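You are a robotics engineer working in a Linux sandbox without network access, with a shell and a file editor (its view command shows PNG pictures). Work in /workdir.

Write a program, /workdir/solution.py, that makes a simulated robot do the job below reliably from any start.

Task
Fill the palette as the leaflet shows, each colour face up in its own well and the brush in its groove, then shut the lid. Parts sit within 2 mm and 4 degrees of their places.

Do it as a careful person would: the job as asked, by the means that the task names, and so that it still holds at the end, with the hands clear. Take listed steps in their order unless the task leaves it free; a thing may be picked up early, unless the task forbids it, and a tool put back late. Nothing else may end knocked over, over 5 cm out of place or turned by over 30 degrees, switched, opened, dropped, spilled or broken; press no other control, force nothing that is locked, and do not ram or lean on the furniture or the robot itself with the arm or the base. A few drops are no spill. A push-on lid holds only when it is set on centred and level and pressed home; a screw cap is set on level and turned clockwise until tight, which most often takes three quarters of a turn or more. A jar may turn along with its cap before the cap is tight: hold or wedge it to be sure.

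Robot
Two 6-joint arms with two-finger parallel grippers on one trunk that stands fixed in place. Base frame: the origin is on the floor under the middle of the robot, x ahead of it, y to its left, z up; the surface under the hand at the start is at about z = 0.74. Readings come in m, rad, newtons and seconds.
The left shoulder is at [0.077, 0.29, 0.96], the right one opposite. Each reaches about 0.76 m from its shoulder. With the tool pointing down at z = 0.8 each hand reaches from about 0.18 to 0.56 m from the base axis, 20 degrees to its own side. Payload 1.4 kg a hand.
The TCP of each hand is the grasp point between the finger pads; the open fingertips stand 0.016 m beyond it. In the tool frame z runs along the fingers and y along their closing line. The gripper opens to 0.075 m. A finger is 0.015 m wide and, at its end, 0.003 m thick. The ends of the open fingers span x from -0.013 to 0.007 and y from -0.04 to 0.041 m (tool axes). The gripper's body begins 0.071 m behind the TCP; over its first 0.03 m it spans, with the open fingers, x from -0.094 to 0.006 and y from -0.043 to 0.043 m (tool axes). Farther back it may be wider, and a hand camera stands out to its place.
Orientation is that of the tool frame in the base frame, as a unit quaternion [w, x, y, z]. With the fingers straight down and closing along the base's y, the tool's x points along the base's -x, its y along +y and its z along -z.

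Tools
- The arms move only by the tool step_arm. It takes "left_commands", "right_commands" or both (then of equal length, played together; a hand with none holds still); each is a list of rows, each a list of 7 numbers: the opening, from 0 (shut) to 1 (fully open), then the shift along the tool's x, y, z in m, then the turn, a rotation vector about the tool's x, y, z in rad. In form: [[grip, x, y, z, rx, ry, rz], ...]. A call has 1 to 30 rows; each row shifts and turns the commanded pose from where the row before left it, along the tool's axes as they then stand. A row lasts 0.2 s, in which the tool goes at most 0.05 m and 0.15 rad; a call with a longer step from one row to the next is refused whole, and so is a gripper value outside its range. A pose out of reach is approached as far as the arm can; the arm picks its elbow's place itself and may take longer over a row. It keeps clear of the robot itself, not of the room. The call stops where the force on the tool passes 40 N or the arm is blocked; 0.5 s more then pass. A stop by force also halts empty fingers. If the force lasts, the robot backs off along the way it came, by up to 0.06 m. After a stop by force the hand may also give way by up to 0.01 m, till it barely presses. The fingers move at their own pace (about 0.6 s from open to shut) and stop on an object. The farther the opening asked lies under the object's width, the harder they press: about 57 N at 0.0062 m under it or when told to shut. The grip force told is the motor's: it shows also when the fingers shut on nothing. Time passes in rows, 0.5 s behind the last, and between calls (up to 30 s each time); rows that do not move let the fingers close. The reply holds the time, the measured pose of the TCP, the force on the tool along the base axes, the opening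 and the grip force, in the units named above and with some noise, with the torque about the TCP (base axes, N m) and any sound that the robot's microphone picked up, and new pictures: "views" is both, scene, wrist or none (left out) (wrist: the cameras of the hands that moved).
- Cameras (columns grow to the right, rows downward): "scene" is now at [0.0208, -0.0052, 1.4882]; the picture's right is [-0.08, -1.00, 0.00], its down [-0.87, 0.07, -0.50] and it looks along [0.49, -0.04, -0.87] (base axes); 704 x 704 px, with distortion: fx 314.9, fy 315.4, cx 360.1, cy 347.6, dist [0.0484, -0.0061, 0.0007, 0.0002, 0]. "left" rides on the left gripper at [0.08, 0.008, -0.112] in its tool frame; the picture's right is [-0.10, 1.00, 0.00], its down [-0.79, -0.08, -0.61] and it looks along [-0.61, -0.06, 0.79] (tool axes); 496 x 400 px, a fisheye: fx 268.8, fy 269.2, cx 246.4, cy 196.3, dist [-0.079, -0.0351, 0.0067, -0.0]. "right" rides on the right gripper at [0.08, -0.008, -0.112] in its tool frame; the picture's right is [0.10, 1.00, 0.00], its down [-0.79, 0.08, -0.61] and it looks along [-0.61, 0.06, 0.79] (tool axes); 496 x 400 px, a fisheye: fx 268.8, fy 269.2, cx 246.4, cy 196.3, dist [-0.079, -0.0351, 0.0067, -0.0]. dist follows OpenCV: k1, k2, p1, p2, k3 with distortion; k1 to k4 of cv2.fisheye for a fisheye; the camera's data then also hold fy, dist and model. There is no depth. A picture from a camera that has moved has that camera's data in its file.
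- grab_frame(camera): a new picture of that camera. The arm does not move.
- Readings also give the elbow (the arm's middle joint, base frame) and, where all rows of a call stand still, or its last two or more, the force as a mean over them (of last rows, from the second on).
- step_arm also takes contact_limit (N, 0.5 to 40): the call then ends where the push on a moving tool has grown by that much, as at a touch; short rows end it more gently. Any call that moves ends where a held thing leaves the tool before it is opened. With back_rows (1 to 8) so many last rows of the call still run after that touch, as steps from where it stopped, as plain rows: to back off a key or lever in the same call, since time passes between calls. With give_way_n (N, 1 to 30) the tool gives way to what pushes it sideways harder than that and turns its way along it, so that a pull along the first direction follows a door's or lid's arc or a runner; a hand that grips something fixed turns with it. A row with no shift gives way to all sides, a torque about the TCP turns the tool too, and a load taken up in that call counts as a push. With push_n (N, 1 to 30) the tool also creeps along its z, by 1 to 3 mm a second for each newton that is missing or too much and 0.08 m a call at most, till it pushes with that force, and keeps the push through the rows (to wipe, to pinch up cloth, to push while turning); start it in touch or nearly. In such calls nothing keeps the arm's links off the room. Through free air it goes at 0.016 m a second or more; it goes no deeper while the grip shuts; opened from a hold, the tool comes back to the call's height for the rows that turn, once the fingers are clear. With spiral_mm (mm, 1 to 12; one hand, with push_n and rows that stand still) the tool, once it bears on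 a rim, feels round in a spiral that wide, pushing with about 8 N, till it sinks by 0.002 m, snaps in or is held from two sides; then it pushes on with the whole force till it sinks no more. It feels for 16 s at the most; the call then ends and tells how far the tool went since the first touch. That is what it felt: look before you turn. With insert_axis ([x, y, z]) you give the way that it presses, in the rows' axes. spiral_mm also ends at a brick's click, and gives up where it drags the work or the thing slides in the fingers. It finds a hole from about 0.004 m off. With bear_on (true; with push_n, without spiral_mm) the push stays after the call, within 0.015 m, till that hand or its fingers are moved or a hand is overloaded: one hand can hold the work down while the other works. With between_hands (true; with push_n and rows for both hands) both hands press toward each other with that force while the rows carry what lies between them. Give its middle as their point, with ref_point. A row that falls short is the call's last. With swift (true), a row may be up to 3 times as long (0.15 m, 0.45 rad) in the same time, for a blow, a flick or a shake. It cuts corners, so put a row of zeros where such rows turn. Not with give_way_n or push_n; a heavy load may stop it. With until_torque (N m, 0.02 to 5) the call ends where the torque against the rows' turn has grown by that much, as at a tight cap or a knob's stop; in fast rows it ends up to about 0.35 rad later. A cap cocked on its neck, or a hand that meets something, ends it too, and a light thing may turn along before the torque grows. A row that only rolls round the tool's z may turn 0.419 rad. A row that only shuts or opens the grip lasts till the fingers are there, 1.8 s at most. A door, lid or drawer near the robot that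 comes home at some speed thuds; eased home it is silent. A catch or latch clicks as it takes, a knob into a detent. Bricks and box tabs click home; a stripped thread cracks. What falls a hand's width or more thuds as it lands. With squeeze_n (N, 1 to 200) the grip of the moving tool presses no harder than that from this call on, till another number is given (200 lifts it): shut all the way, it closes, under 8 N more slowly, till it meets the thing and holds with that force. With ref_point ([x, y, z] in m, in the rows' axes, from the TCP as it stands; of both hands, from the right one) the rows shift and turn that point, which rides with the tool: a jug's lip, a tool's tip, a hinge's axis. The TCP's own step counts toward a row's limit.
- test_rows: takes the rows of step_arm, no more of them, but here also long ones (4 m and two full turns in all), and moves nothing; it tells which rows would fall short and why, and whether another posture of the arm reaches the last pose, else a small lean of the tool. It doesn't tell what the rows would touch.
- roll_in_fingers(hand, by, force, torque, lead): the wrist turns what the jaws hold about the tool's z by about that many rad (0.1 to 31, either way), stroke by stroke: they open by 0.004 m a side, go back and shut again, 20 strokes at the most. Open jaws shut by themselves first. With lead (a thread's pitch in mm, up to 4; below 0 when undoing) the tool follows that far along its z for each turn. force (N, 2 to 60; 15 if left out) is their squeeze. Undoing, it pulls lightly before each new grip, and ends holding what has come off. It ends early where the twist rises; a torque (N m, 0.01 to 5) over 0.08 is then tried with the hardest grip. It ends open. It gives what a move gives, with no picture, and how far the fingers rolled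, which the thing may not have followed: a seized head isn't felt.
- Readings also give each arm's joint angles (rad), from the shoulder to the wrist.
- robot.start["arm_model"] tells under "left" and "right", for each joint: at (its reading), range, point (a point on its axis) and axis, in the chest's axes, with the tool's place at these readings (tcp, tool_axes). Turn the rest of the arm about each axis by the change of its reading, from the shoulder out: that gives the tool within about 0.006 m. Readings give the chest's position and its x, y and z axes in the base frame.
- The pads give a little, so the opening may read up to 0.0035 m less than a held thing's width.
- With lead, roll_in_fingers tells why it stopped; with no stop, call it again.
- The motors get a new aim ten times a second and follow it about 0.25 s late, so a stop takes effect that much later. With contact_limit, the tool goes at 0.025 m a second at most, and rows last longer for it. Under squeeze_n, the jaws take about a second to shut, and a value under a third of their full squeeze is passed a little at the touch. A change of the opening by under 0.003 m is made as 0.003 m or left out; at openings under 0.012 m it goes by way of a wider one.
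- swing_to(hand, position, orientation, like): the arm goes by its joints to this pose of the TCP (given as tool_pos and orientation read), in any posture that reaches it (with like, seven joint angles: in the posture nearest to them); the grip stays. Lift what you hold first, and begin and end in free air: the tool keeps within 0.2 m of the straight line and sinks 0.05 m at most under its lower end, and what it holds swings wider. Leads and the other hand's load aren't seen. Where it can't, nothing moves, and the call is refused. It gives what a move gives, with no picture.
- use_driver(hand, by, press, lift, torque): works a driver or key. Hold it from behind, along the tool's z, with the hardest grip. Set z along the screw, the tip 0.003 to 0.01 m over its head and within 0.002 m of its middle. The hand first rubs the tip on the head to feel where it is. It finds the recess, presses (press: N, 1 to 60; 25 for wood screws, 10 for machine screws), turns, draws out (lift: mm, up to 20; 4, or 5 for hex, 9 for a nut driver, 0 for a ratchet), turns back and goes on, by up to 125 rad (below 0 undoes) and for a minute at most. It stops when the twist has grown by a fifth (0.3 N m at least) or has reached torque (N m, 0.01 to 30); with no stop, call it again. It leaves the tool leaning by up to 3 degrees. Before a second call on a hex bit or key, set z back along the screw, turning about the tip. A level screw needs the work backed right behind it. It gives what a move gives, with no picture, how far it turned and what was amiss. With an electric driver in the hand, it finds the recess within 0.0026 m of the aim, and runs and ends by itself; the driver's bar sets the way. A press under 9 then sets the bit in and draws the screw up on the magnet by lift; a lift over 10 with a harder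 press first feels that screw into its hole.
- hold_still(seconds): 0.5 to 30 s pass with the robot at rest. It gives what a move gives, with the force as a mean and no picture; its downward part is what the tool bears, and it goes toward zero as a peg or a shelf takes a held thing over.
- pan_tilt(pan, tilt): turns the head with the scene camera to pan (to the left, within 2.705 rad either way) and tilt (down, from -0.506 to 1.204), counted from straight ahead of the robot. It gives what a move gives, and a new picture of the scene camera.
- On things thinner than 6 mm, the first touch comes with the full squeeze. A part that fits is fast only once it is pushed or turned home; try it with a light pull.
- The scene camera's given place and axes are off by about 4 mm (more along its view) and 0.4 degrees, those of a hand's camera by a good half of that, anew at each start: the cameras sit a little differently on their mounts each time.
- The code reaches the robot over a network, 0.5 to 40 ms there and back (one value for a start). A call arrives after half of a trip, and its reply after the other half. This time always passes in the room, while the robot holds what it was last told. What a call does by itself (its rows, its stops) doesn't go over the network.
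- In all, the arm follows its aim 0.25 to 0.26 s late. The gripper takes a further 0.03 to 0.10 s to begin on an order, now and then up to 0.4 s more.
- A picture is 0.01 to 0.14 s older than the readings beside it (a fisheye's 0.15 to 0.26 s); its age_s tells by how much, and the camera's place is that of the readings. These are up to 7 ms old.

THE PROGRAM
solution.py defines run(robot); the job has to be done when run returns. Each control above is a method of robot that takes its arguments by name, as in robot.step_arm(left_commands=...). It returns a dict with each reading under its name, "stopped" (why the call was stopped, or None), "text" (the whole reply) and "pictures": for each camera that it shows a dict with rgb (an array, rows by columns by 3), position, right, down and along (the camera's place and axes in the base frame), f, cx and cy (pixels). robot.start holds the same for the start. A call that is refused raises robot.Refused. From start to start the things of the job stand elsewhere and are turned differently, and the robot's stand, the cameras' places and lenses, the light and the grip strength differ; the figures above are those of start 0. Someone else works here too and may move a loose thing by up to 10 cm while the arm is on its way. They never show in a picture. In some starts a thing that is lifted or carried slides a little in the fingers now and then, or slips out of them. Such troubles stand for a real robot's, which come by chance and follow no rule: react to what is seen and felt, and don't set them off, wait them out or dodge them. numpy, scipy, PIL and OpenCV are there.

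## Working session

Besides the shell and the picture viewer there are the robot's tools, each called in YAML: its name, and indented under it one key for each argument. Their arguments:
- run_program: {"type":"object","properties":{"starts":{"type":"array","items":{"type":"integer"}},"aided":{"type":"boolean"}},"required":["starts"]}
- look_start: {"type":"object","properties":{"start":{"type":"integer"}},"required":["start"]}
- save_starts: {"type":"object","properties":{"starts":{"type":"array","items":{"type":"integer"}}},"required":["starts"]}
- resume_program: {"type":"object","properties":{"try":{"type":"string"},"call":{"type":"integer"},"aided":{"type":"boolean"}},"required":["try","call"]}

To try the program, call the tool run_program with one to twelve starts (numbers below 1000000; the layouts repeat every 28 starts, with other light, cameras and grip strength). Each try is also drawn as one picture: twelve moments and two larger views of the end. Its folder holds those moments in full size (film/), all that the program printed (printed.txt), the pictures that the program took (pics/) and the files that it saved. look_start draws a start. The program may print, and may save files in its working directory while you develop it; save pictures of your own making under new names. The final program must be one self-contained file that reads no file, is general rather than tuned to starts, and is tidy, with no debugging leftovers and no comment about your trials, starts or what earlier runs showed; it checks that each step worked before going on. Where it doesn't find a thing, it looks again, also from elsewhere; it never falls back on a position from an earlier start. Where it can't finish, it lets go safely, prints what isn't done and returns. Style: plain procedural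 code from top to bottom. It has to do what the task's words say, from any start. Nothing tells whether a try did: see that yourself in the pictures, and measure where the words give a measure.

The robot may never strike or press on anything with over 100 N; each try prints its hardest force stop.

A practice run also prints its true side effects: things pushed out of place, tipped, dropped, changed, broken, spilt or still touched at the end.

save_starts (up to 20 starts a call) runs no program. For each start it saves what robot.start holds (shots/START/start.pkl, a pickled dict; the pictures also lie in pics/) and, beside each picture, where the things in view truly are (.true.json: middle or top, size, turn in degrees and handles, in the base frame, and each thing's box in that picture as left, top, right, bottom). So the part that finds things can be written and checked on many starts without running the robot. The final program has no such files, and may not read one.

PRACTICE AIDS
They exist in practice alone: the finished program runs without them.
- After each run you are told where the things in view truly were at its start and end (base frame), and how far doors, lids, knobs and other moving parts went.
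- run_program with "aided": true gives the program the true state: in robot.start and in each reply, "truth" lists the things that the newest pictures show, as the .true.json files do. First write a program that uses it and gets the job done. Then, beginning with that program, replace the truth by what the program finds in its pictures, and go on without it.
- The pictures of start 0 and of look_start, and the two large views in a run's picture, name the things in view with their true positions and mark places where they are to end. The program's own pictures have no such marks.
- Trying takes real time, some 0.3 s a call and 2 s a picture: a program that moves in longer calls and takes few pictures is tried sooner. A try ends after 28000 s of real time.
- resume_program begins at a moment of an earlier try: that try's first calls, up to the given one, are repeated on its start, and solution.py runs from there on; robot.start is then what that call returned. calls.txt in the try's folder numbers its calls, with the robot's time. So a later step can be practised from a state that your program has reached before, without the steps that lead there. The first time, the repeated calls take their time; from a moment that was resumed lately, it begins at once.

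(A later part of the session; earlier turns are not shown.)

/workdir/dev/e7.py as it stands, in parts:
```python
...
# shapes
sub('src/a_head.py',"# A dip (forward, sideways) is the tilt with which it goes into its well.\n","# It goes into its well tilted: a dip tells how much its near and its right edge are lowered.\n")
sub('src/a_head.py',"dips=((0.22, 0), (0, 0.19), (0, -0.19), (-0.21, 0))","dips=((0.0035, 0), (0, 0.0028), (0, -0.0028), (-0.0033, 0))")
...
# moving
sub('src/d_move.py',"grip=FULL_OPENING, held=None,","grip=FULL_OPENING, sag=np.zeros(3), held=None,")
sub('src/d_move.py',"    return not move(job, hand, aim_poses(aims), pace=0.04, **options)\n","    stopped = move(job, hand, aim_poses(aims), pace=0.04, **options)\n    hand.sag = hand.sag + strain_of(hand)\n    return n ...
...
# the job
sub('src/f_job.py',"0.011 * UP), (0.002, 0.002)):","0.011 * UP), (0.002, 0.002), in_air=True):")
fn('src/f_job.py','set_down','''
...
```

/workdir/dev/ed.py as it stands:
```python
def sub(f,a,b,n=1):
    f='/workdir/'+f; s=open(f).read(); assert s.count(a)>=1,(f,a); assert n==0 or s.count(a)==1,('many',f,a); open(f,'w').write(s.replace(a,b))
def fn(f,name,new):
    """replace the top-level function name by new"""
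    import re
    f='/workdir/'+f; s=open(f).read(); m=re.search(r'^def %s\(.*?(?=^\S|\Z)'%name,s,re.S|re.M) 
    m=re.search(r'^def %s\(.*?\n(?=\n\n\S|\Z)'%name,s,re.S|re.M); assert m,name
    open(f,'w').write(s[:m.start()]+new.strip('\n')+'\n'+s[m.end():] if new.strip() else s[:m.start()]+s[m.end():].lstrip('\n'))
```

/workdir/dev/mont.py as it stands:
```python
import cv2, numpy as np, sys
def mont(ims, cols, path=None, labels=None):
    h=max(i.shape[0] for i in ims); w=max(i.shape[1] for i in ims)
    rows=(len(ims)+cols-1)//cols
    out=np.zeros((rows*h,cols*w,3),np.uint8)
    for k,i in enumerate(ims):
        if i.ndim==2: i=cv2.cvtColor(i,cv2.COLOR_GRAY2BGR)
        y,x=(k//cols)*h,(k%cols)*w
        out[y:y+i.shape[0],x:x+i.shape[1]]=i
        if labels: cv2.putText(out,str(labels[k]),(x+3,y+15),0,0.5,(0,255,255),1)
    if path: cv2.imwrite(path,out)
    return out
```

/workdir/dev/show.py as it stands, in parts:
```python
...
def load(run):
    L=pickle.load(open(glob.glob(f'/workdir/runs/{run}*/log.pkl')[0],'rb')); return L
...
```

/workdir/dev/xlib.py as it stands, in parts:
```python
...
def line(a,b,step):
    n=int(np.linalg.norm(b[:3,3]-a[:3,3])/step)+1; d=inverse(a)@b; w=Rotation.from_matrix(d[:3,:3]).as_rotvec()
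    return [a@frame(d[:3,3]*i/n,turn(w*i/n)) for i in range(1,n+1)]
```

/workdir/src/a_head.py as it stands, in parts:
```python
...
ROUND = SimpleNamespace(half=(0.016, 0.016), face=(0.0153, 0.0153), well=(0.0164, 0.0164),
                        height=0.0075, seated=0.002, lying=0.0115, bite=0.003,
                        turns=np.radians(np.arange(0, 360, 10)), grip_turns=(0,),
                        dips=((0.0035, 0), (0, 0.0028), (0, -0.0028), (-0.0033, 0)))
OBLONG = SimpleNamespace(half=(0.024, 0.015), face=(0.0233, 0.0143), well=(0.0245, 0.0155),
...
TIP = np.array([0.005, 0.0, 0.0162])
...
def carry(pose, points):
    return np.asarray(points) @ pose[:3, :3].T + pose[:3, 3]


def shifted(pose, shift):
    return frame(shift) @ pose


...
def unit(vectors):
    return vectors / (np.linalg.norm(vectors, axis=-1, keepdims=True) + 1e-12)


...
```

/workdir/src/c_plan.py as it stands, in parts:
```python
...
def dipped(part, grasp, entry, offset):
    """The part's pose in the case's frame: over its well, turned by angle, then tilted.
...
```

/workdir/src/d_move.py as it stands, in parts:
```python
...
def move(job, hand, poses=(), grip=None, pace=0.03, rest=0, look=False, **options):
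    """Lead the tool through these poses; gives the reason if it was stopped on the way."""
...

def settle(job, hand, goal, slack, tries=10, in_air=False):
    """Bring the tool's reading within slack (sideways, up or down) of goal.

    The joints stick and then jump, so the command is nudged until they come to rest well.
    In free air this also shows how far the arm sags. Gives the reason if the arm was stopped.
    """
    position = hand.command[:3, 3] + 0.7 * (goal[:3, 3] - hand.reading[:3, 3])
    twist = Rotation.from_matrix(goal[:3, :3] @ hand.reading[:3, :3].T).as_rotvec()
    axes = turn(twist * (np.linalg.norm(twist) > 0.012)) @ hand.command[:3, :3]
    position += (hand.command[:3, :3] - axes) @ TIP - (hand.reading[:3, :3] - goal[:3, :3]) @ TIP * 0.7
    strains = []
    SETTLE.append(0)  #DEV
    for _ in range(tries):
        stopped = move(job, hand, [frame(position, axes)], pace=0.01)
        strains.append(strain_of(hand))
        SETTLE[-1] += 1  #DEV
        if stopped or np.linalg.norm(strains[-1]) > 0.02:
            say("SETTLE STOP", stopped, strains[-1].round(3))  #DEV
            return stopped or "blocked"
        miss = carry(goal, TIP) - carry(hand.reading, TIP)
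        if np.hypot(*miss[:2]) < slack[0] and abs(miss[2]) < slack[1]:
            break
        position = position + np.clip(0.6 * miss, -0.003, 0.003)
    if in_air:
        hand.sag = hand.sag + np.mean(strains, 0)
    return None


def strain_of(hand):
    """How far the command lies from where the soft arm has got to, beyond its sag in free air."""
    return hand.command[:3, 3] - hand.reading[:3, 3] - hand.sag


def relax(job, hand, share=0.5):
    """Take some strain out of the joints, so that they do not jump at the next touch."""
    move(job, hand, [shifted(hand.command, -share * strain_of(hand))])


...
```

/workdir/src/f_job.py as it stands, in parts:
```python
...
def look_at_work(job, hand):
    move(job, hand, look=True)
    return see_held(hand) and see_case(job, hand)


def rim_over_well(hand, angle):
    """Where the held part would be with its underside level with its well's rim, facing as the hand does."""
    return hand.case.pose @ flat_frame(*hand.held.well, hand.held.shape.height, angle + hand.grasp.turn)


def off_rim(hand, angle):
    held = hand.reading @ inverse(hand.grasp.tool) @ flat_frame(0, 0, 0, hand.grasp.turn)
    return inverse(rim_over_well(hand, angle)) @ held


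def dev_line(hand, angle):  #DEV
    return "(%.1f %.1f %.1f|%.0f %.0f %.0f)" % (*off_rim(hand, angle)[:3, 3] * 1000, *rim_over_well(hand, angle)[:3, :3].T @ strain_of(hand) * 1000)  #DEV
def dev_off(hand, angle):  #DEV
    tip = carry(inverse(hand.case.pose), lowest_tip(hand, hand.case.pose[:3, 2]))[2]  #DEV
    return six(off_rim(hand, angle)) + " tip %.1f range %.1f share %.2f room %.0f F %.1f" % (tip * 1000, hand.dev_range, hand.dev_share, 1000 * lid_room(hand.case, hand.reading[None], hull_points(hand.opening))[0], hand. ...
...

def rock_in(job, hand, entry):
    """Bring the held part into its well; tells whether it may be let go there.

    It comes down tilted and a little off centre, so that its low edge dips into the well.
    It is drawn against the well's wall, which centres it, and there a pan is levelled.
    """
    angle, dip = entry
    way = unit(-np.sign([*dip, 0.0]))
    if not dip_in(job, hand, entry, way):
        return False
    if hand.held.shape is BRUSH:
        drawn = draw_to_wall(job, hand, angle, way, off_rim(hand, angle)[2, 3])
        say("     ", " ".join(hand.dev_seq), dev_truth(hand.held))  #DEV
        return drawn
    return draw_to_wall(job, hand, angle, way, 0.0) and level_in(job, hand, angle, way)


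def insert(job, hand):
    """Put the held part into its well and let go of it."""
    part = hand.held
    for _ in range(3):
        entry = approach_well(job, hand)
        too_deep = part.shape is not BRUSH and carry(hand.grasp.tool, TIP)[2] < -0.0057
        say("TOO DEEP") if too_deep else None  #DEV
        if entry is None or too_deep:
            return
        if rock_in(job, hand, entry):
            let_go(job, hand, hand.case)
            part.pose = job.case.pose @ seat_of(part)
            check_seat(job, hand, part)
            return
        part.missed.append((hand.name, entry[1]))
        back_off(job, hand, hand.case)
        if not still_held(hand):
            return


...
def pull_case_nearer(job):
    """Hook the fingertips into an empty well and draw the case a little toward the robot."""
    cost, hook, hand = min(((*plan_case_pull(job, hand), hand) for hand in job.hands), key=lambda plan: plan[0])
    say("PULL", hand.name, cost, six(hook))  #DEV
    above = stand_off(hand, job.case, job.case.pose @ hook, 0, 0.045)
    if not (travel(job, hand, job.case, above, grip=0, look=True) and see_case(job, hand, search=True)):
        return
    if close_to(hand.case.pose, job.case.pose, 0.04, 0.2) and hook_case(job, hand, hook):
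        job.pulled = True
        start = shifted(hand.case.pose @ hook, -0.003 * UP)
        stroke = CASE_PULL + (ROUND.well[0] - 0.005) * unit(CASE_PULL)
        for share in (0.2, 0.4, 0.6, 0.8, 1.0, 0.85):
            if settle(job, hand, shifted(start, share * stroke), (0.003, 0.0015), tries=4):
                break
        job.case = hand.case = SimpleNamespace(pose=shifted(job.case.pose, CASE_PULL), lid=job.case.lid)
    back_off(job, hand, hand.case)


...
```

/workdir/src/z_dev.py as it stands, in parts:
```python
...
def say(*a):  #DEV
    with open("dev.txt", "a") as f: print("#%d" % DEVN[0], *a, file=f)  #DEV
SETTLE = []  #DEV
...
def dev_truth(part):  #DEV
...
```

```bash
cd /workdir && cat dev/calls.py; sed -n 7,14p runs/021_start39/dev.txt | cut -c1-200;  sed -n 9,16p runs/021_start40/dev.txt | cut -c1-200; python dev/calls.py 021_start39 9 10; grep -n "PULL" -A6 runs/020_start39/dev.txt | cut -c1-160
```

```text
import sys; sys.path.insert(0,'dev')
from show import *
L=load(sys.argv[1]); a,b=int(sys.argv[2]),int(sys.argv[3]); on=False; o=[]
for e in L:
    if e['kind']=='view' and e['n']==b: break
    if e['kind']=='view' and e['n']>=a: on=True; o.append('\n#%d'%e['n'])
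    if on and e['kind']=='call':
        o.append('(%.1f %.1f %.1f|%.0f %.0f %.0f)'%(*carry(e['read'],TIP)*1000,*(e['cmd']-e['read'])[:3,3]*1000)+('!' if 'reach' in e['text'] or e['stopped'] else ''))
print(*o)
#7 mount right [-0.26 1.39 -4.74 | 0.0 -0.0 -0.0] 0.99
#7 PULL left 0.6561260990312122 [-11.84 -4.03 16.93 | -2.6 160.0 0.5]
#10 SETTLE STOP None [-0.019  0.003 -0.008]
#11 head case 0.26
#11 case at [0.546 0.06 ] -42.0
#12 head purple 0.96 [0.424 0.274]
#12 == purple left turn 0.0 lean 30  [7.4 0.  5.8]
#13 spot purple 0.95
#9 mount right [0.66 1.72 1.62 | -0.0 0.0 0.0] 1.00
#9 PULL right 0.6122741718462426 [-11.77 -4.33 16.93 | -32.3 157.0 5.7]
#12 SETTLE STOP None [-0.02  -0.003 -0.005]
#13 head case 0.46
#13 case at [ 0.506 -0.013] -24.0
#14 head purple 0.95 [0.426 0.146]
#14 == purple left turn 0.0 lean 5 stop [15.2  3.6  4.2]
#15 spot purple 0.97

#9 (530.1 64.5 758.9|-1 1 -3) (528.0 66.4 754.3|1 -0 -0) (528.0 66.5 754.3|1 -1 -0)
8:#7 PULL left 0.656007913942541 [-11.84 -4.03 16.93 | -2.5 160.0 0.4]
9-#9 head purple 0.95 [0.424 0.274]
10-#9 == purple left turn 0.0 lean 25  [6.9 0.  5.7]
11-#10 spot purple 0.96
12-#10 skew [-2.59 8.07 -2.68 | 1.6 0.2 0.0] aim [ 0.42  0.27  0.79  0.52  0.44 -0.  ]
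13-#12 touch [-1.27 -0.40 0.54 | -0.2 0.5 -0.0] F 5.3 cmd [-1.5  1.6 -7.3]
14-#13 round [ 0.4 -0.1 -0.6] [5, 4]
```

```bash
cd /workdir && python dev/calls.py 021_start39 10 11;  python dev/calls.py 021_start40 12 13; python dev/calls.py 021_start41 10 11; python dev/calls.py 020_start39 8 9; python - <<'E'
import sys; sys.path.insert(0,'dev')
from show import *
for run,a,b in (('020_start39',8,9),('021_start39',10,11)):
    L=load(run); on=False
    for e in L:
        if e['kind']=='view': on = a<=e['n']<b
        if on and e['kind']=='call': print(e['F'],end=' ')
    print()
E
```

```text
#10 (529.9 65.7 753.7|1 -0 -4) (530.6 66.3 751.1|-0 -1 -4) (530.5 65.4 749.4|-1 0 -4) (529.7 65.7 747.9|-0 0 -3) (528.4 64.9 747.4|-6 1 -3) (525.3 66.5 746.6|-5 -0 -1) (522.5 65.9 746.9|-6 0 -1) (516.0 65.5 748.5|-7 1 -1) (515.9 65.7 748.4|-10 1 -1) (514.7 65.8 749.3|-12 0 -2) (514.4 65.8 749.6|-14 1 -3) (510.2 64.7 751.3|-18 2 -6) (507.0 64.6 751.7|-18 3 -8) (504.4 64.7 751.4|-19 3 -9) (504.7 64.5 767.4|-1 1 -3) (502.4 68.2 779.4|1 -3 6) (249.5 448.8 929.8|1 1 0)

#12 (499.3 -8.3 754.3|-2 0 -5) (498.2 -7.0 752.0|-1 -1 -5) (498.7 -7.4 750.8|-2 -1 -5) (496.5 -7.2 749.1|-7 -2 -4) (495.6 -7.0 749.3|-9 -2 -3) (492.3 -7.9 749.1|-8 -2 -3) (489.3 -8.7 748.9|-8 -2 -2) (484.6 -8.1 749.9|-10 -2 -2) (484.0 -8.0 749.4|-12 -2 -2) (482.3 -7.2 750.7|-13 -2 -2) (481.1 -7.3 751.4|-14 -3 -3) (477.8 -7.3 753.4|-18 -3 -6) (477.6 -7.3 753.5|-21 -4 -8) (477.5 -7.8 768.1|-2 -0 -3) (474.5 -10.0 779.0|1 2 7) (250.4 -451.5 929.5|-0 1 0)

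#10 (503.0 -52.7 749.2|1 1 -4) (502.7 -52.4 745.7|2 2 -2) (502.3 -50.3 746.0|-3 1 -3) (501.9 -50.4 745.5|-6 0 -2) (501.4 -50.3 745.9|-8 -0 -3) (498.9 -50.6 745.6|-9 -1 -2) (490.3 -51.1 745.9|-10 -1 -3) (487.5 -51.6 745.8|-10 -0 -3) (480.8 -51.5 746.2|-11 -0 -3) (480.9 -51.2 746.5|-14 -0 -4) (479.2 -51.1 747.1|-15 -0 -5) (478.9 -51.1 746.9|-17 -0 -5) (475.1 -50.5 748.0|-22 -1 -7) (475.2 -50.9 762.2|-1 -0 -2) (473.0 -52.2 775.8|1 1 5) (250.8 -448.7 932.0|-1 -1 -2)

#8 (533.6 65.9 772.1|-1 -1 -3) (529.5 67.7 764.8|0 -2 1) (529.6 66.6 764.3|0 -2 -1) (531.3 66.2 764.3|-2 -1 -3) (529.4 66.7 760.6|-1 -1 -2) (529.6 66.6 755.3|-1 -1 -6) (529.1 65.9 752.1|-1 0 -5) (528.3 66.8 749.1|-0 -0 -5) (527.4 66.4 747.6|-5 0 -4) (525.4 66.8 747.3|-6 0 -3) (522.3 66.4 747.2|-6 1 -3) (516.6 66.4 747.5|-9 1 -2) (516.2 66.5 747.7|-11 1 -2) (514.4 67.3 748.9|-12 1 -3) (514.2 67.1 748.9|-15 1 -3) (510.0 66.8 750.3|-20 1 -5) (507.7 66.6 750.5|-21 1 -7) (504.2 66.8 750.0|-20 1 -8) (503.7 66.5 749.7|-22 1 -8) (497.9 65.8 750.7|-25 2 -10) (497.7 66.0 750.1|-28 3 -11) (495.9 66.4 749.6|-29 3 -12) (494.1 65.8 749.4|-30 4 -13) (487.4 66.9 749.3|-33 3 -13) (485.5 66.1 748.2|-34 4 -13) (481.8 66.7 747.2|-33 4 -12) (478.1 68.3 747.1|-25 3 -11) (478.2 68.1 747.6|-22 2 -11) (479.1 67.8 747.0|-21 2 -10) (479.1 67.5 746.0|-18 2 -9) (476.0 69.8 775.6|2 -2 6) (251.8 449.9 928.8|-2 0 1)
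[-4.   1.5 -0.2] [ 2.9  0.  -1. ] [-0.3  0.2  0.3] [ 6.5 -2.4 -0.3] [ 6.1 -2.8 -0.2] [ 2.2 -0.9  1. ] [-0.3  0.7  0.5] [ 0.7 -1.3  1.1] [ 9.  -3.4 -0.6] [ 8.5 -3.7 -0.8] [ 5.5 -2.4 -0.5] [ 4.5 -1.2 -0.5] [ 4.  -0.5  0.5] [0.6 0.7 0. ] [ 4.  -1.2 -0.8] [0.4 1.1 0.4] [ 4.1 -0.6  0.7] [ 4.7 -0.1  1.3] [1.7 1.2 1.4] [10.5 -3.1 -1. ] [ 7.5 -2.2  0.3] [ 3.9 -0.9  0.4] [ 7.  -2.3  0.4] [0.9 1.6 1.5] [ 4.9 -0.9  1. ] [6.9 0.  1.8] [-3.   3.7  1.5] [-2.2  2.   0.3] [-0.2  1.2  1.3] [-2.4  2.2  1.3] [ 3.3 -1.3 -1.8] [-0.8 -2.  -0.7] 
[ 0.5 -0.5  1.2] [ 6.5 -3.2 -0.3] [0.2 0.2 0.5] [ 1.1 -0.6 -0.5] [ 7.9 -3.8 -0.9] [-3.   2.4  1.1] [ 2.2 -0.5 -0.3] [ 8.1 -3.  -1.6] [ 3.8 -0.8  0.3] [ 4.1 -0.3  0.2] [ 6.3 -1.6 -0.8] [ 5.2 -1.  -1.4] [ 4.2 -0.8  0.6] [ 2.3 -0.3  2.1] [-6.3  2.8  0.2] [ 4.5 -2.4 -1. ] [-3.9 -3.6 -2.4] 
```

```bash
cd /workdir && cat dev/ins.py; python dev/ins.py bad 021 | cut -c1-420 | head -90
```

```text
import sys,re,glob
for f in sorted(sum([glob.glob(f'/workdir/runs/{r}*/dev.txt') for r in sys.argv[2:]],[])):
    L=open(f).read().split('\n'); name=''
    for i,l in enumerate(L):
        if ' == ' in l: name=' '.join(l.split()[2:4]+l.split()[7:8])
        if ' down [' in l:
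            t=re.search(r'TRUTH \[(.*?)\]',l); z=float(t.group(1).split()[2]) if t else 0; lat=max(abs(float(x)) for x in t.group(1).split()[:2]) if t else 0
            bad=(z>=4 or lat>3) and 'brush' not in name
            if sys.argv[1]=='all' or (sys.argv[1]=='bad')==bad:
                h=[x for x in L[:i] if ' hover' in x][-1]
                print(f.split('/')[-2][4:],name,'BAD' if bad else 'ok',re.sub(r' range.*room \d+','',h[:130])); print('   ',L[i-1].split(None,1)[1]); print('   ',re.sub(r' range.*room \d+','',l))
start39 teal left 10 BAD #104 hover (0.0035, 0) [3.41 -0.60 5.84 | 0.2 -13.3 -0.2] tip 10.2 F -0.9 [5, 4, 3]
    (2.8 1.9 3.5|-3 -3 -9) (1.0 -0.4 2.5|-3 -1 -2) (-0.0 -1.7 1.3|-2 1 -2) (0.3 -0.9 1.6|-3 1 -4) (-0.6 -0.1 1.4|-4 1 -3) (-2.8 -0.7 1.8|-4 1 -4) (-5.2 0.5 1.7|-4 1 -3) P(-5.1 0.2 1.5|-3 1 -5) L(-5.1 2.9 1.3|-3 -2 -8)
    #105 down [-4.34 3.59 0.06 | 1.9 -0.6 -0.0] tip 4.4 F 0.1 TRUTH [-4.  5.  5.] tilt 2
start39 yellow right 35 BAD #221 hover (0.0019, 0.0019) [2.53 2.75 8.32 | 4.5 -7.1 0.2] tip 9.3 F -0.3 [7, 3, 2]
    (2.3 3.2 2.9|-2 1 -7) (2.1 2.0 3.2|-3 0 -4) (-0.9 0.6 0.7|-2 0 -1) (-1.6 -1.1 0.8|-2 -0 -2) (-1.6 -2.2 1.2|-4 -1 -3) (-2.1 -3.6 0.9|-5 -1 -3) (-2.3 -3.9 1.2|-6 -2 -4) P(-2.1 -3.5 1.2|-4 -0 -4) L(-3.5 -5.5 2.4|-3 2 -8)
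    #222 down [-3.23 -6.29 4.01 | -1.0 0.1 -1.8] tip 5.4 F -0.7 TRUTH [ 6. -5.  7.] tilt 1
start39 cream left 35 BAD #257 hover (0.0019, 0.0019) [2.38 3.40 5.35 | 5.2 -3.5 1.0] tip 5.5 F -0.4 [5, 4, 6]
    FIT cream 2 [0.56 0.67 0.72]
    #258 down [-3.20 -4.87 1.53 | 2.9 2.4 -0.4] tip 3.4 F 0.2 TRUTH [-2. -4.  6.] tilt 3
start39 cream left 35 BAD #268 hover (0.0019, 0.0019) [2.14 3.01 5.43 | 6.7 -3.9 1.0] tip 7.2 F -0.6 [10, 3, 9]
    FIT cream 2 [0.61 0.65 0.75]
    #269 down [-0.96 -3.40 -0.84 | 1.2 4.4 -3.1] tip 2.6 F 1.2 TRUTH [-1. -2.  4.] tilt 1
start39 cream left 35 BAD #279 hover (0.0019, 0.0019) [3.27 3.22 6.07 | 7.0 -4.2 -0.8] tip 6.7 F -0.2 [10, 4, 2]
    FIT cream 0 [0.56 0.61 0.66]
    #280 down [-2.01 -2.41 -0.57 | 0.1 0.6 -2.6] tip 2.2 F 1.2 TRUTH [-1. -3.  4.] tilt 1
start39 cream left 35 BAD #283 hover (0.0019, 0.0019) [3.34 2.64 7.19 | 7.2 -4.6 1.0] tip 7.1 F 0.3 [2, 6, 3]
    FIT cream 0 [0.69 0.53 0.71]
    #284 down [0.53 1.10 -1.45 | 0.0 0.7 -3.6] tip 1.4 F 1.2 TRUTH [1. 1. 4.] tilt 1
start40 purple right 30 BAD #29 hover (0, -0.0028) [-0.02 -3.58 6.90 | -9.7 -0.3 -0.1] tip 7.9 F 1.4 [6, 3, 2]
    (-0.3 -3.2 1.8|0 0 0) (-0.6 -2.8 0.3|1 -0 0) (0.5 -1.0 -0.9|-0 0 1) (1.6 -0.4 -1.6|-1 2 2) (1.5 0.6 -1.3|-2 3 2) (1.6 1.6 -1.2|-3 4 2) (1.5 1.9 -1.7|-3 6 2) (1.6 2.0 -1.7|-3 8 2) P(0.6 0.5 -3.1|-2 5 -4) L(2.9 0.7 -2.2|-4 4 -8)
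    #30 down [2.76 -1.39 -0.72 | 0.4 0.0 -0.5] tip 2.5 F 2.1 TRUTH [1. 0. 4.] tilt 1
start40 pink left 5 BAD #73 hover (0, 0.0028) [-0.27 2.58 5.69 | 9.4 0.3 0.2] tip 6.1 F 0.2 [3, 3, 1]
    (0.4 3.0 2.9|1 1 -5) (1.3 1.8 2.2|-1 0 -3) (0.1 0.3 -0.1|-0 -1 -1) (-0.1 -0.8 0.1|-0 -2 -1) (0.1 -2.2 0.6|-0 -2 -2) (0.9 -2.6 0.3|-1 -4 -2) (1.9 -4.2 -0.2|-3 -5 -2) (1.9 -5.0 0.4|-3 -6 -3) P(1.3 -4.8 -0.1|-2 -3 -4) L(1.0 -6.9 -1.7|-2 -1 -6)
    #74 down [2.25 -4.94 -1.00 | -1.3 0.1 0.1] tip 1.6 F -1.1 TRUTH [-3. -5.  4.] tilt 1
start40 teal left 10 BAD #120 hover (0, 0.0028) [0.81 3.38 5.40 | 10.7 1.0 0.1] tip 6.3 F -1.1 [8, 4, 4]
    (-0.3 3.5 1.3|1 -1 -1) (0.9 1.8 2.7|-0 0 -4) (0.9 1.5 2.4|-1 -1 -3) (0.7 -0.3 2.2|-1 -2 -3) (0.6 -2.6 2.1|-1 -2 -3) (0.5 -6.2 2.3|-2 -0 -4) P(0.5 -6.2 2.2|-2 -0 -5) L(1.0 -6.8 -1.2|-2 0 -4)
    #121 down [0.86 -8.49 -0.98 | 1.8 -1.3 -0.1] tip 2.6 F -0.8 TRUTH [-1. -9.  4.] tilt 2
start40 cream right 35 BAD #165 hover (0.0019, -0.0019) [1.52 -2.88 6.21 | -4.7 -6.9 -2.2] tip 8.0 F -0.5 [1, 3, 5]
    FIT cream 0 [0.66 0.77 0.65]
    #166 down [1.00 -0.82 -0.20 | 0.9 -0.0 2.2] tip 3.6 F 1.2 TRUTH [1. 1. 4.] tilt 1
start41 purple right 30 BAD #26 hover (0.0035, 0) [3.27 0.05 7.51 | 1.1 -13.3 0.3] tip 10.9 F -1.0 [2, 3, 7]
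    (1.5 -1.9 0.2|0 0 -4) (0.6 -0.6 -0.1|-1 0 -3) (-0.6 0.7 0.5|-2 -1 -4) (-1.2 0.7 -0.1|-4 -1 -3) (-3.4 0.7 -1.6|-4 -1 -1) (-4.3 1.0 -0.5|-5 -2 -2) (-5.5 0.8 0.6|-6 -2 -3) P(-4.7 0.4 0.4|-4 -2 -5) L(-6.2 0.3 1.3|-2 -2 -9)
    #27 down [-4.39 1.14 0.70 | 0.3 -1.2 0.2] tip 4.2 F 0.9 TRUTH [ 4. -4.  4.] tilt 1
start41 red right 30 BAD #49 hover (0.0035, 0) [3.00 0.40 7.28 | -0.0 -13.0 -0.2] tip 8.2 F 0.6 [4, 4, 2]
    (4.0 -0.3 1.6|-1 0 0) (3.9 0.2 0.6|-1 0 0) (3.6 0.2 0.5|-3 -0 -0) (2.7 1.0 -0.0|-4 -1 -0) (2.0 1.0 -0.3|-6 -1 0) (0.1 1.2 0.2|-6 -2 -0) (-2.9 0.6 -0.1|-5 -2 -0) (-3.1 -0.4 -0.4|-7 -2 0) P(-2.5 -1.2 -1.2|-4 -1 -5) L(-0.2 -0.8 1.3|-6 -2 -10)
    #50 down [1.01 0.01 1.08 | -0.5 -1.1 0.5] tip 2.0 F 2.6 TRUTH [-2. -1.  4.] tilt 2
start41 red right 30 BAD #53 hover (0.0035, 0) [3.23 -0.87 8.01 | 0.5 -12.6 -0.0] tip 9.1 F 0.5 [2, 5, 3]
    (3.1 -1.1 1.1|-0 1 2) (2.1 0.3 0.1|-1 0 2) (1.9 1.0 0.1|-3 -1 2) (0.9 1.0 -0.4|-4 -1 2) (0.1 1.8 0.1|-6 -3 2) (-1.2 1.4 -0.0|-7 -3 2) (-2.7 0.7 -0.3|-7 -2 2) P(-1.6 0.5 -0.5|-4 -2 -5) L(0.9 0.6 1.0|-7 -2 -10)
    #54 down [1.94 1.26 1.13 | 0.6 -0.8 0.5] tip 2.2 F 3.2 TRUTH [-3. -2.  4.] tilt 1
start41 red right 30 BAD #57 hover (0, -0.0028) [-0.59 -1.87 6.28 | -10.1 -0.8 0.4] tip 4.7 F 0.6 [1, 5, 2]
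    (0.1 -3.0 0.8|-1 0 -1) (-0.4 -1.8 1.5|-0 1 -2) (-0.3 -2.6 0.6|-0 2 -2) (-0.7 -1.2 0.7|0 3 -3) (-1.0 -0.7 0.7|1 4 -3) (-1.0 -0.4 0.9|1 6 -4) (-1.2 0.9 1.6|2 7 -4) (-1.0 1.1 1.0|3 9 -3) P(-0.2 -0.4 1.4|2 5 -5) L(2.1 0.5 0.3|-0 4 -7)
    #58 down [2.02 -0.96 0.36 | -1.0 -4.0 -0.0] tip 1.4 F 2.6 TRUTH [-4.  0.  3.] tilt 3
start53 purple right 35 BAD #16 hover (0, 0.0028) [-0.40 3.46 6.45 | 10.3 -4.9 -0.5] tip 4.5 F -0.9 [10, 5, 9]
    (-0.2 3.0 2.6|-1 -1 -7) (0.8 1.4 4.1|-2 -2 -5) (0.8 0.7 5.3|-2 -3 -5) (0.1 -2.2 5.4|-2 -2 -4) (-0.5 -4.5 5.7|-2 -2 -4) (-0.5 -7.1 6.3|-1 -2 -4) P(-0.5 -7.1 6.1|-1 -2 -4) L(-0.1 -7.2 5.7|-2 -2 -7)
    #17 down [0.68 -6.55 5.19 | -1.1 -1.8 -0.3] tip 5.8 F -0.1 TRUTH [6. 4. 7.] tilt 5
start53 purple right 35 BAD #20 hover (0.0035, 0) [2.26 -0.06 7.84 | -0.7 -13.2 -0.1] tip 7.7 F -0.2 [4, 5, 1]
    (3.1 -0.9 2.0|-2 1 -2) (3.1 -0.3 1.7|-2 1 -3) (3.2 -0.0 1.8|-4 1 -4) (3.2 -0.4 1.9|-6 2 -4) (2.9 0.0 1.7|-8 1 -3) (-0.1 0.2 1.0|-7 1 -3) (-1.3 0.6 1.4|-8 1 -4) (-3.3 -1.7 1.4|-8 3 -3) P(-3.1 -0.0 0.4|-4 1 -4) L(0.9 1.1 4.0|-8 -0 -11)
    #21 down [2.61 0.62 2.48 | 0.0 1.9 -0.1] tip 3.4 F 2.5 TRUTH [-1.  6.  4.] tilt 1
start53 purple right 35 BAD #26 hover (0, -0.0028) [-0.50 -3.12 4.97 | -11.0 -2.3 0.3] tip 2.9 F -0.2 [1, 1, 2]
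    (0.8 -2.7 3.9|-3 -2 -9) (-0.7 -1.0 4.2|-2 -1 -4) (0.2 -0.9 3.7|-2 1 -3) (0.4 0.4 4.3|-2 2 -4) (0.0 0.6 3.8|-2 4 -3) (0.2 1.7 4.9|-2 5 -5) (-0.2 3.0 4.6|-2 6 -3) (0.1 7.4 4.9|-2 4 -4) P(0.3 8.9 5.5|-3 2 -6) L(1.4 13.5 3.8|-4 -2 -7)
    #27 down [1.79 12.93 2.95 | 0.6 1.3 0.4] tip 3.8 F 1.0 TRUTH [-14.   5.   4.] tilt 2
start53 purple right 30 BAD #37 hover (0, 0.0028) [-0.82 3.48 4.80 | 10.3 0.8 0.0] tip 5.9 F -0.9 [5, 3, 7]
    (-0.0 2.6 1.9|0 0 -2) (-1.1 3.1 -0.2|1 -0 -1) (-0.2 1.5 1.1|1 -1 -3) (0.5 0.5 1.9|0 -2 -4) (0.3 -1.4 1.3|0 -2 -3) (0.1 -3.8 0.5|0 -2 -3) (0.1 -4.1 0.5|0 -4 -3) (0.5 -4.6 0.8|-0 -6 -4) P(0.5 -4.3 0.8|-0 -3 -5) L(2.5 -8.3 1.5|-2 1 -9)
    #38 down [2.32 -8.54 1.39 | -1.3 0.9 -0.2] tip 5.1 F 1.0 TRUTH [9. 1. 4.] tilt 2
start53 orange right 30 BAD #76 hover (0, 0.0028) [-0.33 1.80 7.56 | 9.9 -0.5 -0.2] tip 8.2 F -0.2 [1, 5, 1]
    (0.1 3.1 0.9|-0 -0 -1) (0.3 1.3 0.8|-0 -1 -1) (0.1 0.0 -0.2|-0 -2 -1) (0.1 -1.7 -0.7|-0 -2 -1) (0.1 -1.9 -1.0|-0 -4 -0) (0.1 -2.1 -0.9|-1 -6 -0) (0.0 -2.2 -0.7|-1 -8 -0) P(1.0 -1.1 -1.3|-1 -4 -4) L(1.2 -0.5 -0.3|-1 -5 -8)
    #77 down [1.55 1.45 0.30 | 0.1 -0.4 0.1] tip 3.5 F 2.5 TRUTH [-2.  0.  4.] tilt 0
start53 orange right 30 BAD #80 hover (0, 0.0028) [-0.88 2.29 5.50 | 10.1 0.2 -0.0] tip 6.2 F 0.1 [2, 5, 3]
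    (-0.3 2.5 1.1|1 0 -0) (-0.7 1.1 -0.3|2 -0 0) (-0.0 0.1 -1.0|1 -2 1) (0.2 -1.7 -1.0|1 -2 1) (0.3 -2.2 -0.9|1 -4 1) (0.4 -2.3 -0.9|1 -6 1) (0.4 -2.6 -0.6|0 -8 1) P(0.9 -1.5 -1.8|0 -4 -5) L(3.8 -0.7 -0.1|-2 -5 -10)
    #81 down [3.51 1.06 0.13 | -0.2 -1.7 0.5] tip 3.3 F 3.1 TRUTH [-1.  2.  4.] tilt 3
start53 orange right 30 BAD #95 hover (0, -0.0028) [-0.07 -2.10 7.08 | -10.6 -0.9 0.2] tip 7.7 F 0.8 [2, 5, 2]
    (0.5 -3.4 2.0|-1 1 -3) (0.1 -2.0 1.7|-1 2 -3) (0.1 -0.4 1.8|-1 3 -4) (-0.0 0.1 1.7|-1 5 -3) (-0.2 0.1 1.6|-1 7 -3) (0.2 3.0 1.5|-1 6 -3) (-0.2 3.9 2.0|-1 7 -4) P(0.1 3.1 1.8|-1 4 -5) L(3.7 3.4 1.3|-4 3 -7)
    #96 down [3.70 0.89 1.34 | 0.9 -0.2 -0.3] tip 3.8 F 2.4 TRUTH [-2.  5.  4.] tilt 2
start53 orange right 30 BAD #115 hover (0, -0.0028) [-0.23 -2.14 5.53 | -9.8 0.5 -0.2] tip 6.1 F 0.3 [3, 2, 1]
    (0.1 -3.0 1.1|-0 0 -0) (0.0 -1.8 1.0|-0 1 -1) (-0.3 0.1 0.9|0 1 -2) (-0.4 0.5 0.5|0 3 -2) (-0.4 1.3 1.2|1 4 -3) (-0.3 2.6 0.9|1 5 -3) (-0.2 3.0 1.0|1 7 -4) P(-0.1 2.5 0.9|1 4 -5) L(3.3 1.8 0.1|-2 4 -7)
    #116 down [3.50 0.16 1.18 | 0.2 -1.3 -0.3] tip 3.7 F 2.6 TRUTH [-1.  4.  4.] tilt 3
start53 brown right 25 BAD #158 hover (0, 0.0028) [0.69 3.36 6.79 | 11.5 -0.4 -0.0] tip 7.3 F -0.2 [6, 4, 1]
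    (-0.2 2.4 1.3|1 -1 -2) (-0.8 3.6 0.5|1 -2 -2) (0.2 2.6 0.5|1 -3 -3) (1.1 1.8 -0.1|-0 -4 -3) (1.4 1.1 -0.3|-1 -6 -2) (1.8 -0.2 -0.3|-2 -7 -2) (1.4 -1.7 -1.0|-3 -7 -2) (1.3 -1.8 -1.1|-3 -10 -1) P(0.1 0.1 -2.1|-2 -5 -5) L(0.4 0.4 0.9|-2 -5 -11)
    #159 down [0.40 2.20 0.94 | -1.3 1.7 0.2] tip 3.9 F 2.5 TRUTH [-2.  1.  4.] tilt 2
start53 teal left 20 BAD #192 hover (0, 0.0028) [-0.92 2.26 4.10 | 9.2 0.0 -0.2] tip 5.0 F -0.7 [6, 3, 4]
    (-0.2 2.9 2.3|-0 1 -4) (0.5 1.2 2.5|-1 0 -4) (0.8 -0.6 2.6|-1 -0 -4) (-0.3 -3.2 1.4|-0 0 -2) (-0.1 -2.9 1.1|-0 0 -3) (-0.3 -3.2 0.4|-0 -2 -3) (-0.2 -3.4 1.0|-0 -4 -4) (-0.2 -3.7 1.1|0 -6 -4) (0.3 -4.2 1.3|-0 -7 -4) P(0.3 -3.9 1.3|-0 -3 -5) L(2.1 -8.2 1.9|-2 1 -9)
    #193 down [2.19 -6.45 2.09 | -0.8 -0.5 0.0] tip 5.3 F 0.3 TRUTH [ 4. -6.  6.] tilt 1
start53 cream right 30 BAD #233 hover (0.0019, 0.0019) [1.86 2.80 5.20 | 4.6 -7.0 0.4] tip 5.9 F 0.4 [6, 3, 1]
    FIT cream 1 [0.34 0.65 0.54]
    #234 down [3.78 0.31 1.83 | 0.4 0.2 1.5] tip 3.8 F 1.6 TRUTH [1. 6. 4.] tilt 1
```

```bash
cd /workdir && for s in 53 40; do echo START $s; grep "==\|infeas\|NO \|BAD\|SLIP\|TOO\|STOP\|no plan\|  ! \|seated" runs/021_start$s/dev.txt | cut -c1-150; done
```

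```text
START 53
#8 == purple right turn 0.0 lean 35  [6.9 0.  3.8]
#29 == purple right turn 0.0 lean 30  [5.4 0.  3.9]
#43 seated? purple 1.00 [-0.80 3.50 -1.18 | -0.2 -0.7 0.0] pinned [-0.59  1.92] TRUTH [-0. -1. -1.] tilt 0
#44 == purple right turn 0.0 lean 30  [10.2  6.2  4. ]
#45 seated? purple 1.00 [-0.44 1.85 -0.16 | -0.1 -0.9 -0.0] pinned [-0.42  1.68] TRUTH [-0. -1. -1.] tilt 0
#46 == red left turn 0.0 lean 0 stop [8.1 0.  3.2]
#53 == red right turn 0.0 lean 30  [4.8 0.  3.2]
#63 seated? red 1.00 [0.10 2.82 -0.82 | 0.0 -0.6 0.0] pinned [0.16 1.72] TRUTH [ 0. -1. -1.] tilt 0
#64 == orange right turn 0.0 lean 30  [4.8 0.  3.3]
#83 == orange right turn 0.0 lean 30  [5.6 0.  3.8]
#102 == orange right turn 0.0 lean 30  [6.1 0.  4.4]
#121 seated? orange 1.00 [-0.28 1.03 0.66 | 0.2 -0.5 -0.0] pinned [-0.37  1.83] TRUTH [ 0.  0. -1.] tilt 0
#122 == orange right turn 0.0 lean 35  [13.2  8.3  4.5]
#123 seated? orange 1.00 [-0.70 1.14 0.55 | 0.5 -0.4 0.0] pinned [-1.13  1.77] TRUTH [ 0.  0. -1.] tilt 0
#127 BAD GRIP 0.0
#128 == orange left turn 0.0 lean 35  [13.4  8.8  4.5]
#129 seated? orange 1.00 [0.78 2.88 -0.97 | 0.4 -0.1 0.0] pinned [0.12 1.7 ] TRUTH [ 0.  0. -1.] tilt 0
#130 == pink left turn 0.0 lean 30  [4.7 0.  3. ]
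#142 seated? pink 1.00 [-0.56 -0.02 0.80 | 0.0 0.0 -0.0] pinned [-0.54  0.99] TRUTH [-0.  0. -1.] tilt 0
#143 == brown left turn 0.0 lean 0 stop [5.4 0.  1.1]
#150 == brown right turn 0.0 lean 25  [2.1 0.  1.1]
#170 seated? brown 1.00 [1.72 4.44 -3.72 | -0.5 0.1 -0.0] pinned [0.65 0.73] TRUTH [ 1. -1. -1.] tilt 0
#171 == blue right turn 0.0 lean 25  [2.1 0.  1.2]
#183 seated? blue 1.00 [0.53 1.13 0.03 | -0.7 -0.3 -0.0] pinned [0.54 1.16] TRUTH [ 0. -0. -1.] tilt 0
#184 == teal left turn 0.0 lean 20  [1.4 0.  0.8]
#198 seated? teal 1.00 [2.49 0.51 -1.69 | -0.5 -0.7 0.0] pinned [ 1.09 -0.12] TRUTH [ 0. -1. -1.] tilt 0
#199 == green left turn 0.0 lean 15  [0.9 0.  0.6]
#209 seated? green 1.00 [2.45 -0.62 -2.66 | 0.7 -0.1 -0.0] pinned [ 0.38 -0.77] TRUTH [-0. -1. -1.] tilt 0
#210 == yellow right turn 1.6 lean 25  [2.3 0.  1.3]
#224 seated? yellow 1.00 [-0.88 0.75 0.35 | -0.7 -0.5 -0.2] pinned [-0.9   1.12] TRUTH [-1.  0. -1.] tilt 0
#225 == cream right turn 1.6 lean 30  [5.7 0.3 3.8]
#239 seated? cream 0.92 [0.26 -1.25 1.22 | -0.5 -0.3 0.4] pinned [0.17 0.27] TRUTH [-1. -0. -1.] tilt 0
#240 == brush right turn 0.0 lean 5  [5.2 2.9 1.9]
#249 seated? brush 0.90 [[7.7, 1.0], [7.7, 3.9]] eye [   5. -131.  122.] 0.93 TRUTH [ 7. -0.  2.] tilt 15
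#251 seated? brush 0.94 [[7.5, 1.0], [7.4, 3.9]] eye [   6. -130.  123.] 0.95 TRUTH [ 7. -0.  2.] tilt 15
#252 == brush right turn 0.0 lean 5  [4.7 2.3 1.9]
#261 seated? brush 0.94 [[0.7, -1.7], [0.7, -1.6]] eye [   7. -133.  123.] 0.96 TRUTH [ 1. -3.  0.] tilt 15
#264    ! 1527.8 left None ['heard: click']
START 40
#12 SETTLE STOP None [-0.02  -0.003 -0.005]
#14 == purple left turn 0.0 lean 5 stop [15.2  3.6  4.2]
#21 == purple right turn 0.0 lean 30  [6.4 0.  4.2]
#35 seated? purple 1.00 [0.59 0.53 0.10 | -0.3 -0.0 -0.0] pinned [0.61 0.66] TRUTH [ 0. -1. -1.] tilt 0
#36 == red left turn 0.0 lean 20  [5.7 0.  3.9]
#46 seated? red 1.00 [1.78 -0.41 -1.19 | -0.4 -0.6 0.0] pinned [ 0.6  -0.49] TRUTH [-1. -2. -1.] tilt 0
#47 == orange right turn 0.0 lean 30  [5.3 0.  3.7]
#62 seated? orange 1.00 [-0.88 0.27 0.83 | -0.2 -0.4 -0.0] pinned [-0.95  1.31] TRUTH [-2. -1. -1.] tilt 0
#63 == pink left turn 0.0 lean 5  [3.1 0.  3.1]
#79 seated? pink 1.00 [0.36 -1.42 -0.16 | -0.6 -0.2 0.0] pinned [ 0.32 -1.36] TRUTH [ 0. -2. -1.] tilt 0
#80 == brown left turn 0.0 lean 5 stop [12.6  5.1  1.2]
#87 == brown right turn 0.0 lean 20  [1.9 0.  1.2]
#97 seated? brown 1.00 [2.08 1.44 -1.57 | 0.2 0.3 0.0] pinned [0.88 0.68] TRUTH [ 1. -0. -1.] tilt 0
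#98 == blue right turn 0.0 lean 5  [1.1 0.  1. ]
#108 seated? blue 1.00 [-0.53 -0.34 -0.46 | -0.7 0.1 -0.0] pinned [-0.66 -0.21] TRUTH [ 0. -1. -1.] tilt 0
#109 == teal left turn 0.0 lean 10  [0.7 0.  0.4]
#112 == teal left turn 0.0 lean 10  [0.7 0.  0.4]
#126 seated? teal 1.00 [0.17 -0.05 -0.68 | -0.1 -0.2 0.0] pinned [-0.28 -0.1 ] TRUTH [-0. -1. -1.] tilt 0
#127 == green left turn 0.0 lean 0  [0.2 0.  0.1]
#137 seated? green 1.00 [0.81 -0.61 -1.83 | -0.5 -0.4 -0.0] pinned [0.26 0.02] TRUTH [ 0. -1. -1.] tilt 0
#138 == yellow right turn 1.6 lean 30  [5.5 0.1 3.6]
#148 seated? yellow 1.00 [0.08 0.53 0.59 | -0.2 -0.5 -0.4] pinned [0.05 1.23] TRUTH [ 1.  1. -1.] tilt 0
#149 == cream right turn 1.6 lean 35  [11.5  0.1  7.7]
#154 entry infeasible
#156 == cream right turn 1.6 lean 35  [12.7  0.8  7.7]
#170 entry infeasible
#172 == cream right turn 1.6 lean 35  [12.   0.4  7.3]
#181 == cream right turn 1.6 lean 35  [12.3  0.7  7.3]
#201 seated? cream 0.89 [-0.25 1.51 -0.46 | 0.2 0.0 -1.5] pinned [-0.22  0.75] TRUTH [ 0. -1. -1.] tilt 0
#202 == brush right turn 0.0 lean 10  [3.6 3.1 0.3]
#212 seated? brush 1.00 [[4.7, -0.6], [4.6, 3.6]] eye [   3. -135.  123.] 1.00 TRUTH [ 4. -1.  2.] tilt 15
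#214 seated? brush 1.00 [[4.5, -0.4], [4.4, 3.5]] eye [   4. -140.  130.] 1.00 TRUTH [ 4. -1.  2.] tilt 15
#215 == brush right turn 0.0 lean 10  [0.6 0.3 0.3]
#224 seated? brush 1.00 [[7.9, 0.9], [7.8, 4.8]] eye [   7. -144.  124.] 0.99 TRUTH [7. 0. 2.] tilt 15
#226 seated? brush 1.00 [[7.7, 0.9], [7.6, 4.9]] eye [   6. -149.  129.] 0.99 TRUTH [7. 0. 2.] tilt 15
#227 == brush right turn 0.0 lean 15  [2.3 1.7 0.3]
#236 seated? brush 0.90 [[-0.5, -1.9], [-0.5, -1.9]] eye [   3. -136.  126.] 1.00 TRUTH [-1. -2.  0.] tilt 4
#239    ! 1439.7 left None ['heard: click']
```

```bash
cd /workdir && mkdir -p old && cp -r src old/src_021 && cat > dev/e8.py <<'E'
import sys; sys.path.insert(0,'dev')
from ed import *
# pull: own strain limit, and pull again if it fell short
sub('src/d_move.py',"def settle(job, hand, goal, slack, tries=10, in_air=False):","def settle(job, hand, goal, slack, tries=10, in_air=False, most_strain=0.02):")
sub('src/d_move.py',"np.linalg.norm(strains[-1]) > 0.02:","np.linalg.norm(strains[-1]) > most_strain:")
sub('src/f_job.py',"(0.003, 0.0015), tries=4):\n                break","(0.003, 0.0015), tries=5, most_strain=0.06):\n                break")
# experiment: set flat on the rim and sweep
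sub('src/a_head.py',"dips=((0.0035, 0), (0, 0.0028), (0, -0.0028), (-0.0033, 0)))","dips=((0, 0.0001), (0, -0.0001)))")
sub('src/f_job.py',"def rock_in(",'''def sweep(job, hand, facing, way, stroke):
    """Move the tool along way till it has gone so far or is held back, keeping its height and line."""
    start, axes = carry(hand.reading, TIP), facing[:3, :3]
    hand.dev_seq = []  #DEV
    for _ in range(16):
        gone = (carry(hand.reading, TIP) - start) @ axes
        pull = strain_of(hand) @ axes
        hand.dev_seq.append("(%.1f %.1f %.1f|%.0f %.0f %.0f)" % (*gone * 1000, *pull * 1000))  #DEV
        if gone @ way > stroke or (gone + pull) @ way > stroke + 0.006:
            break
        astray = gone - (gone @ way) * way
        step = 0.002 * way + np.clip(pull - 0.7 * astray, -0.004, 0.004) - pull
        step += (0.002 - step @ way) * way
        if move(job, hand, [shifted(hand.command, axes @ step)]):
            return


def slide_in(job, hand, entry):
    """Set the held pan on its well's rim, a little to one side, and push it in with the finger on that side."""
    part, (angle, dip) = hand.held, entry
    way = unit(-np.sign([*dip, 0.0]))

    def goal(height):
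        return hand.case.pose @ dipped(part, hand.grasp, entry, (*way[:2] * -0.004, part.shape.height + height)) @ hand.grasp.tool

    for gap, slack in [(0.009, (0.002, 0.002))] + [(0.003, (0.0009, 0.0015))] * 3:
        if settle(job, hand, goal(gap), slack, in_air=True) or not look_at_work(job, hand):
            return False
        miss = carry(goal(gap), TIP) - carry(hand.reading, TIP)
        if gap < 0.005 and np.hypot(*miss[:2]) < 0.0013:
            break
    say("hover", dip, dev_off(hand, angle), SETTLE[-3:])  #DEV
    if settle(job, hand, goal(0.0008), (0.0008, 0.0008), tries=6):
        return False
    relax(job, hand)
    short = -off_rim(hand, angle)[:3, 3] @ way
    say("release", dev_line(hand, angle), dev_truth(part))  #DEV
    move(job, hand, grip=hand.grasp.width + 0.005, rest=3, look=True)
    say("released", hand.opening, dev_off(hand, angle), dev_truth(part))  #DEV
    sweep(job, hand, rim_over_well(hand, angle), way, short + 0.005)
    move(job, hand, look=True)  #DEV
    say("swept", " ".join(hand.dev_seq), dev_truth(part))  #DEV
    move(job, hand, [shifted(hand.command, -strain_of(hand) - 0.004 * rim_over_well(hand, angle)[:3, :3] @ way)])
    return True


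def rock_in(''')
sub('src/f_job.py',"        if rock_in(job, hand, entry):","        if (slide_in if part.shape is ROUND else rock_in)(job, hand, entry):")
E
python dev/e8.py && python build.py && grep -n "def dev_truth" -B2 -A12 src/z_dev.py | head -5; python - <<'E'
import sys; sys.path.insert(0,'dev')
from show import *
L=load('021_start53'); c=[e for e in L if e['kind']=='call']
import itertools
k=[i for i,e in enumerate(L) if e['kind']=='view' and e['n']==42][0]
for e in L[k-4:k+6]:
    if e['kind']=='call': print([ (x['centre'],x.get('tilt')) for x in (e['truth']['things'] if isinstance(e['truth'],dict) else e['truth']) if 'round' in x['name']][:3])
    else: print(e['kind'])
E
```

```text
1745 lines
22-    p = dict(view.picture); p["rgb"] = cv2.imencode(".png", p["rgb"])[1]  #DEV
23-    DEVLOG.append(dict(kind="view", n=DEVN[0], hand="scene", picture=p))  #DEV
24:def dev_truth(part):  #DEV
25-    t = [e["truth"] for e in DEVLOG if e["kind"] == "call"][-1]  #DEV
26-    if not t: return ""  #DEV
[([0.436, 0.298, 0.748], 0), ([0.49, -0.297, 0.748], 0), ([0.504, 0.23, 0.748], 0)]
[([0.436, 0.298, 0.748], 0), ([0.49, -0.297, 0.748], 0), ([0.504, 0.23, 0.748], 0)]
[([0.436, 0.298, 0.748], 0), ([0.49, -0.297, 0.748], 0), ([0.504, 0.23, 0.748], 0)]
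[([0.436, 0.298, 0.748], 0), ([0.49, -0.297, 0.748], 0), ([0.504, 0.23, 0.748], 0)]
view
part
case
[([0.436, 0.298, 0.748], 0), ([0.49, -0.297, 0.748], 0), ([0.504, 0.23, 0.748], 0)]
[([0.436, 0.298, 0.748], 0), ([0.49, -0.297, 0.748], 0), ([0.504, 0.23, 0.748], 0)]
[([0.436, 0.298, 0.748], 0), ([0.49, -0.297, 0.748], 0), ([0.504, 0.23, 0.748], 0)]
```

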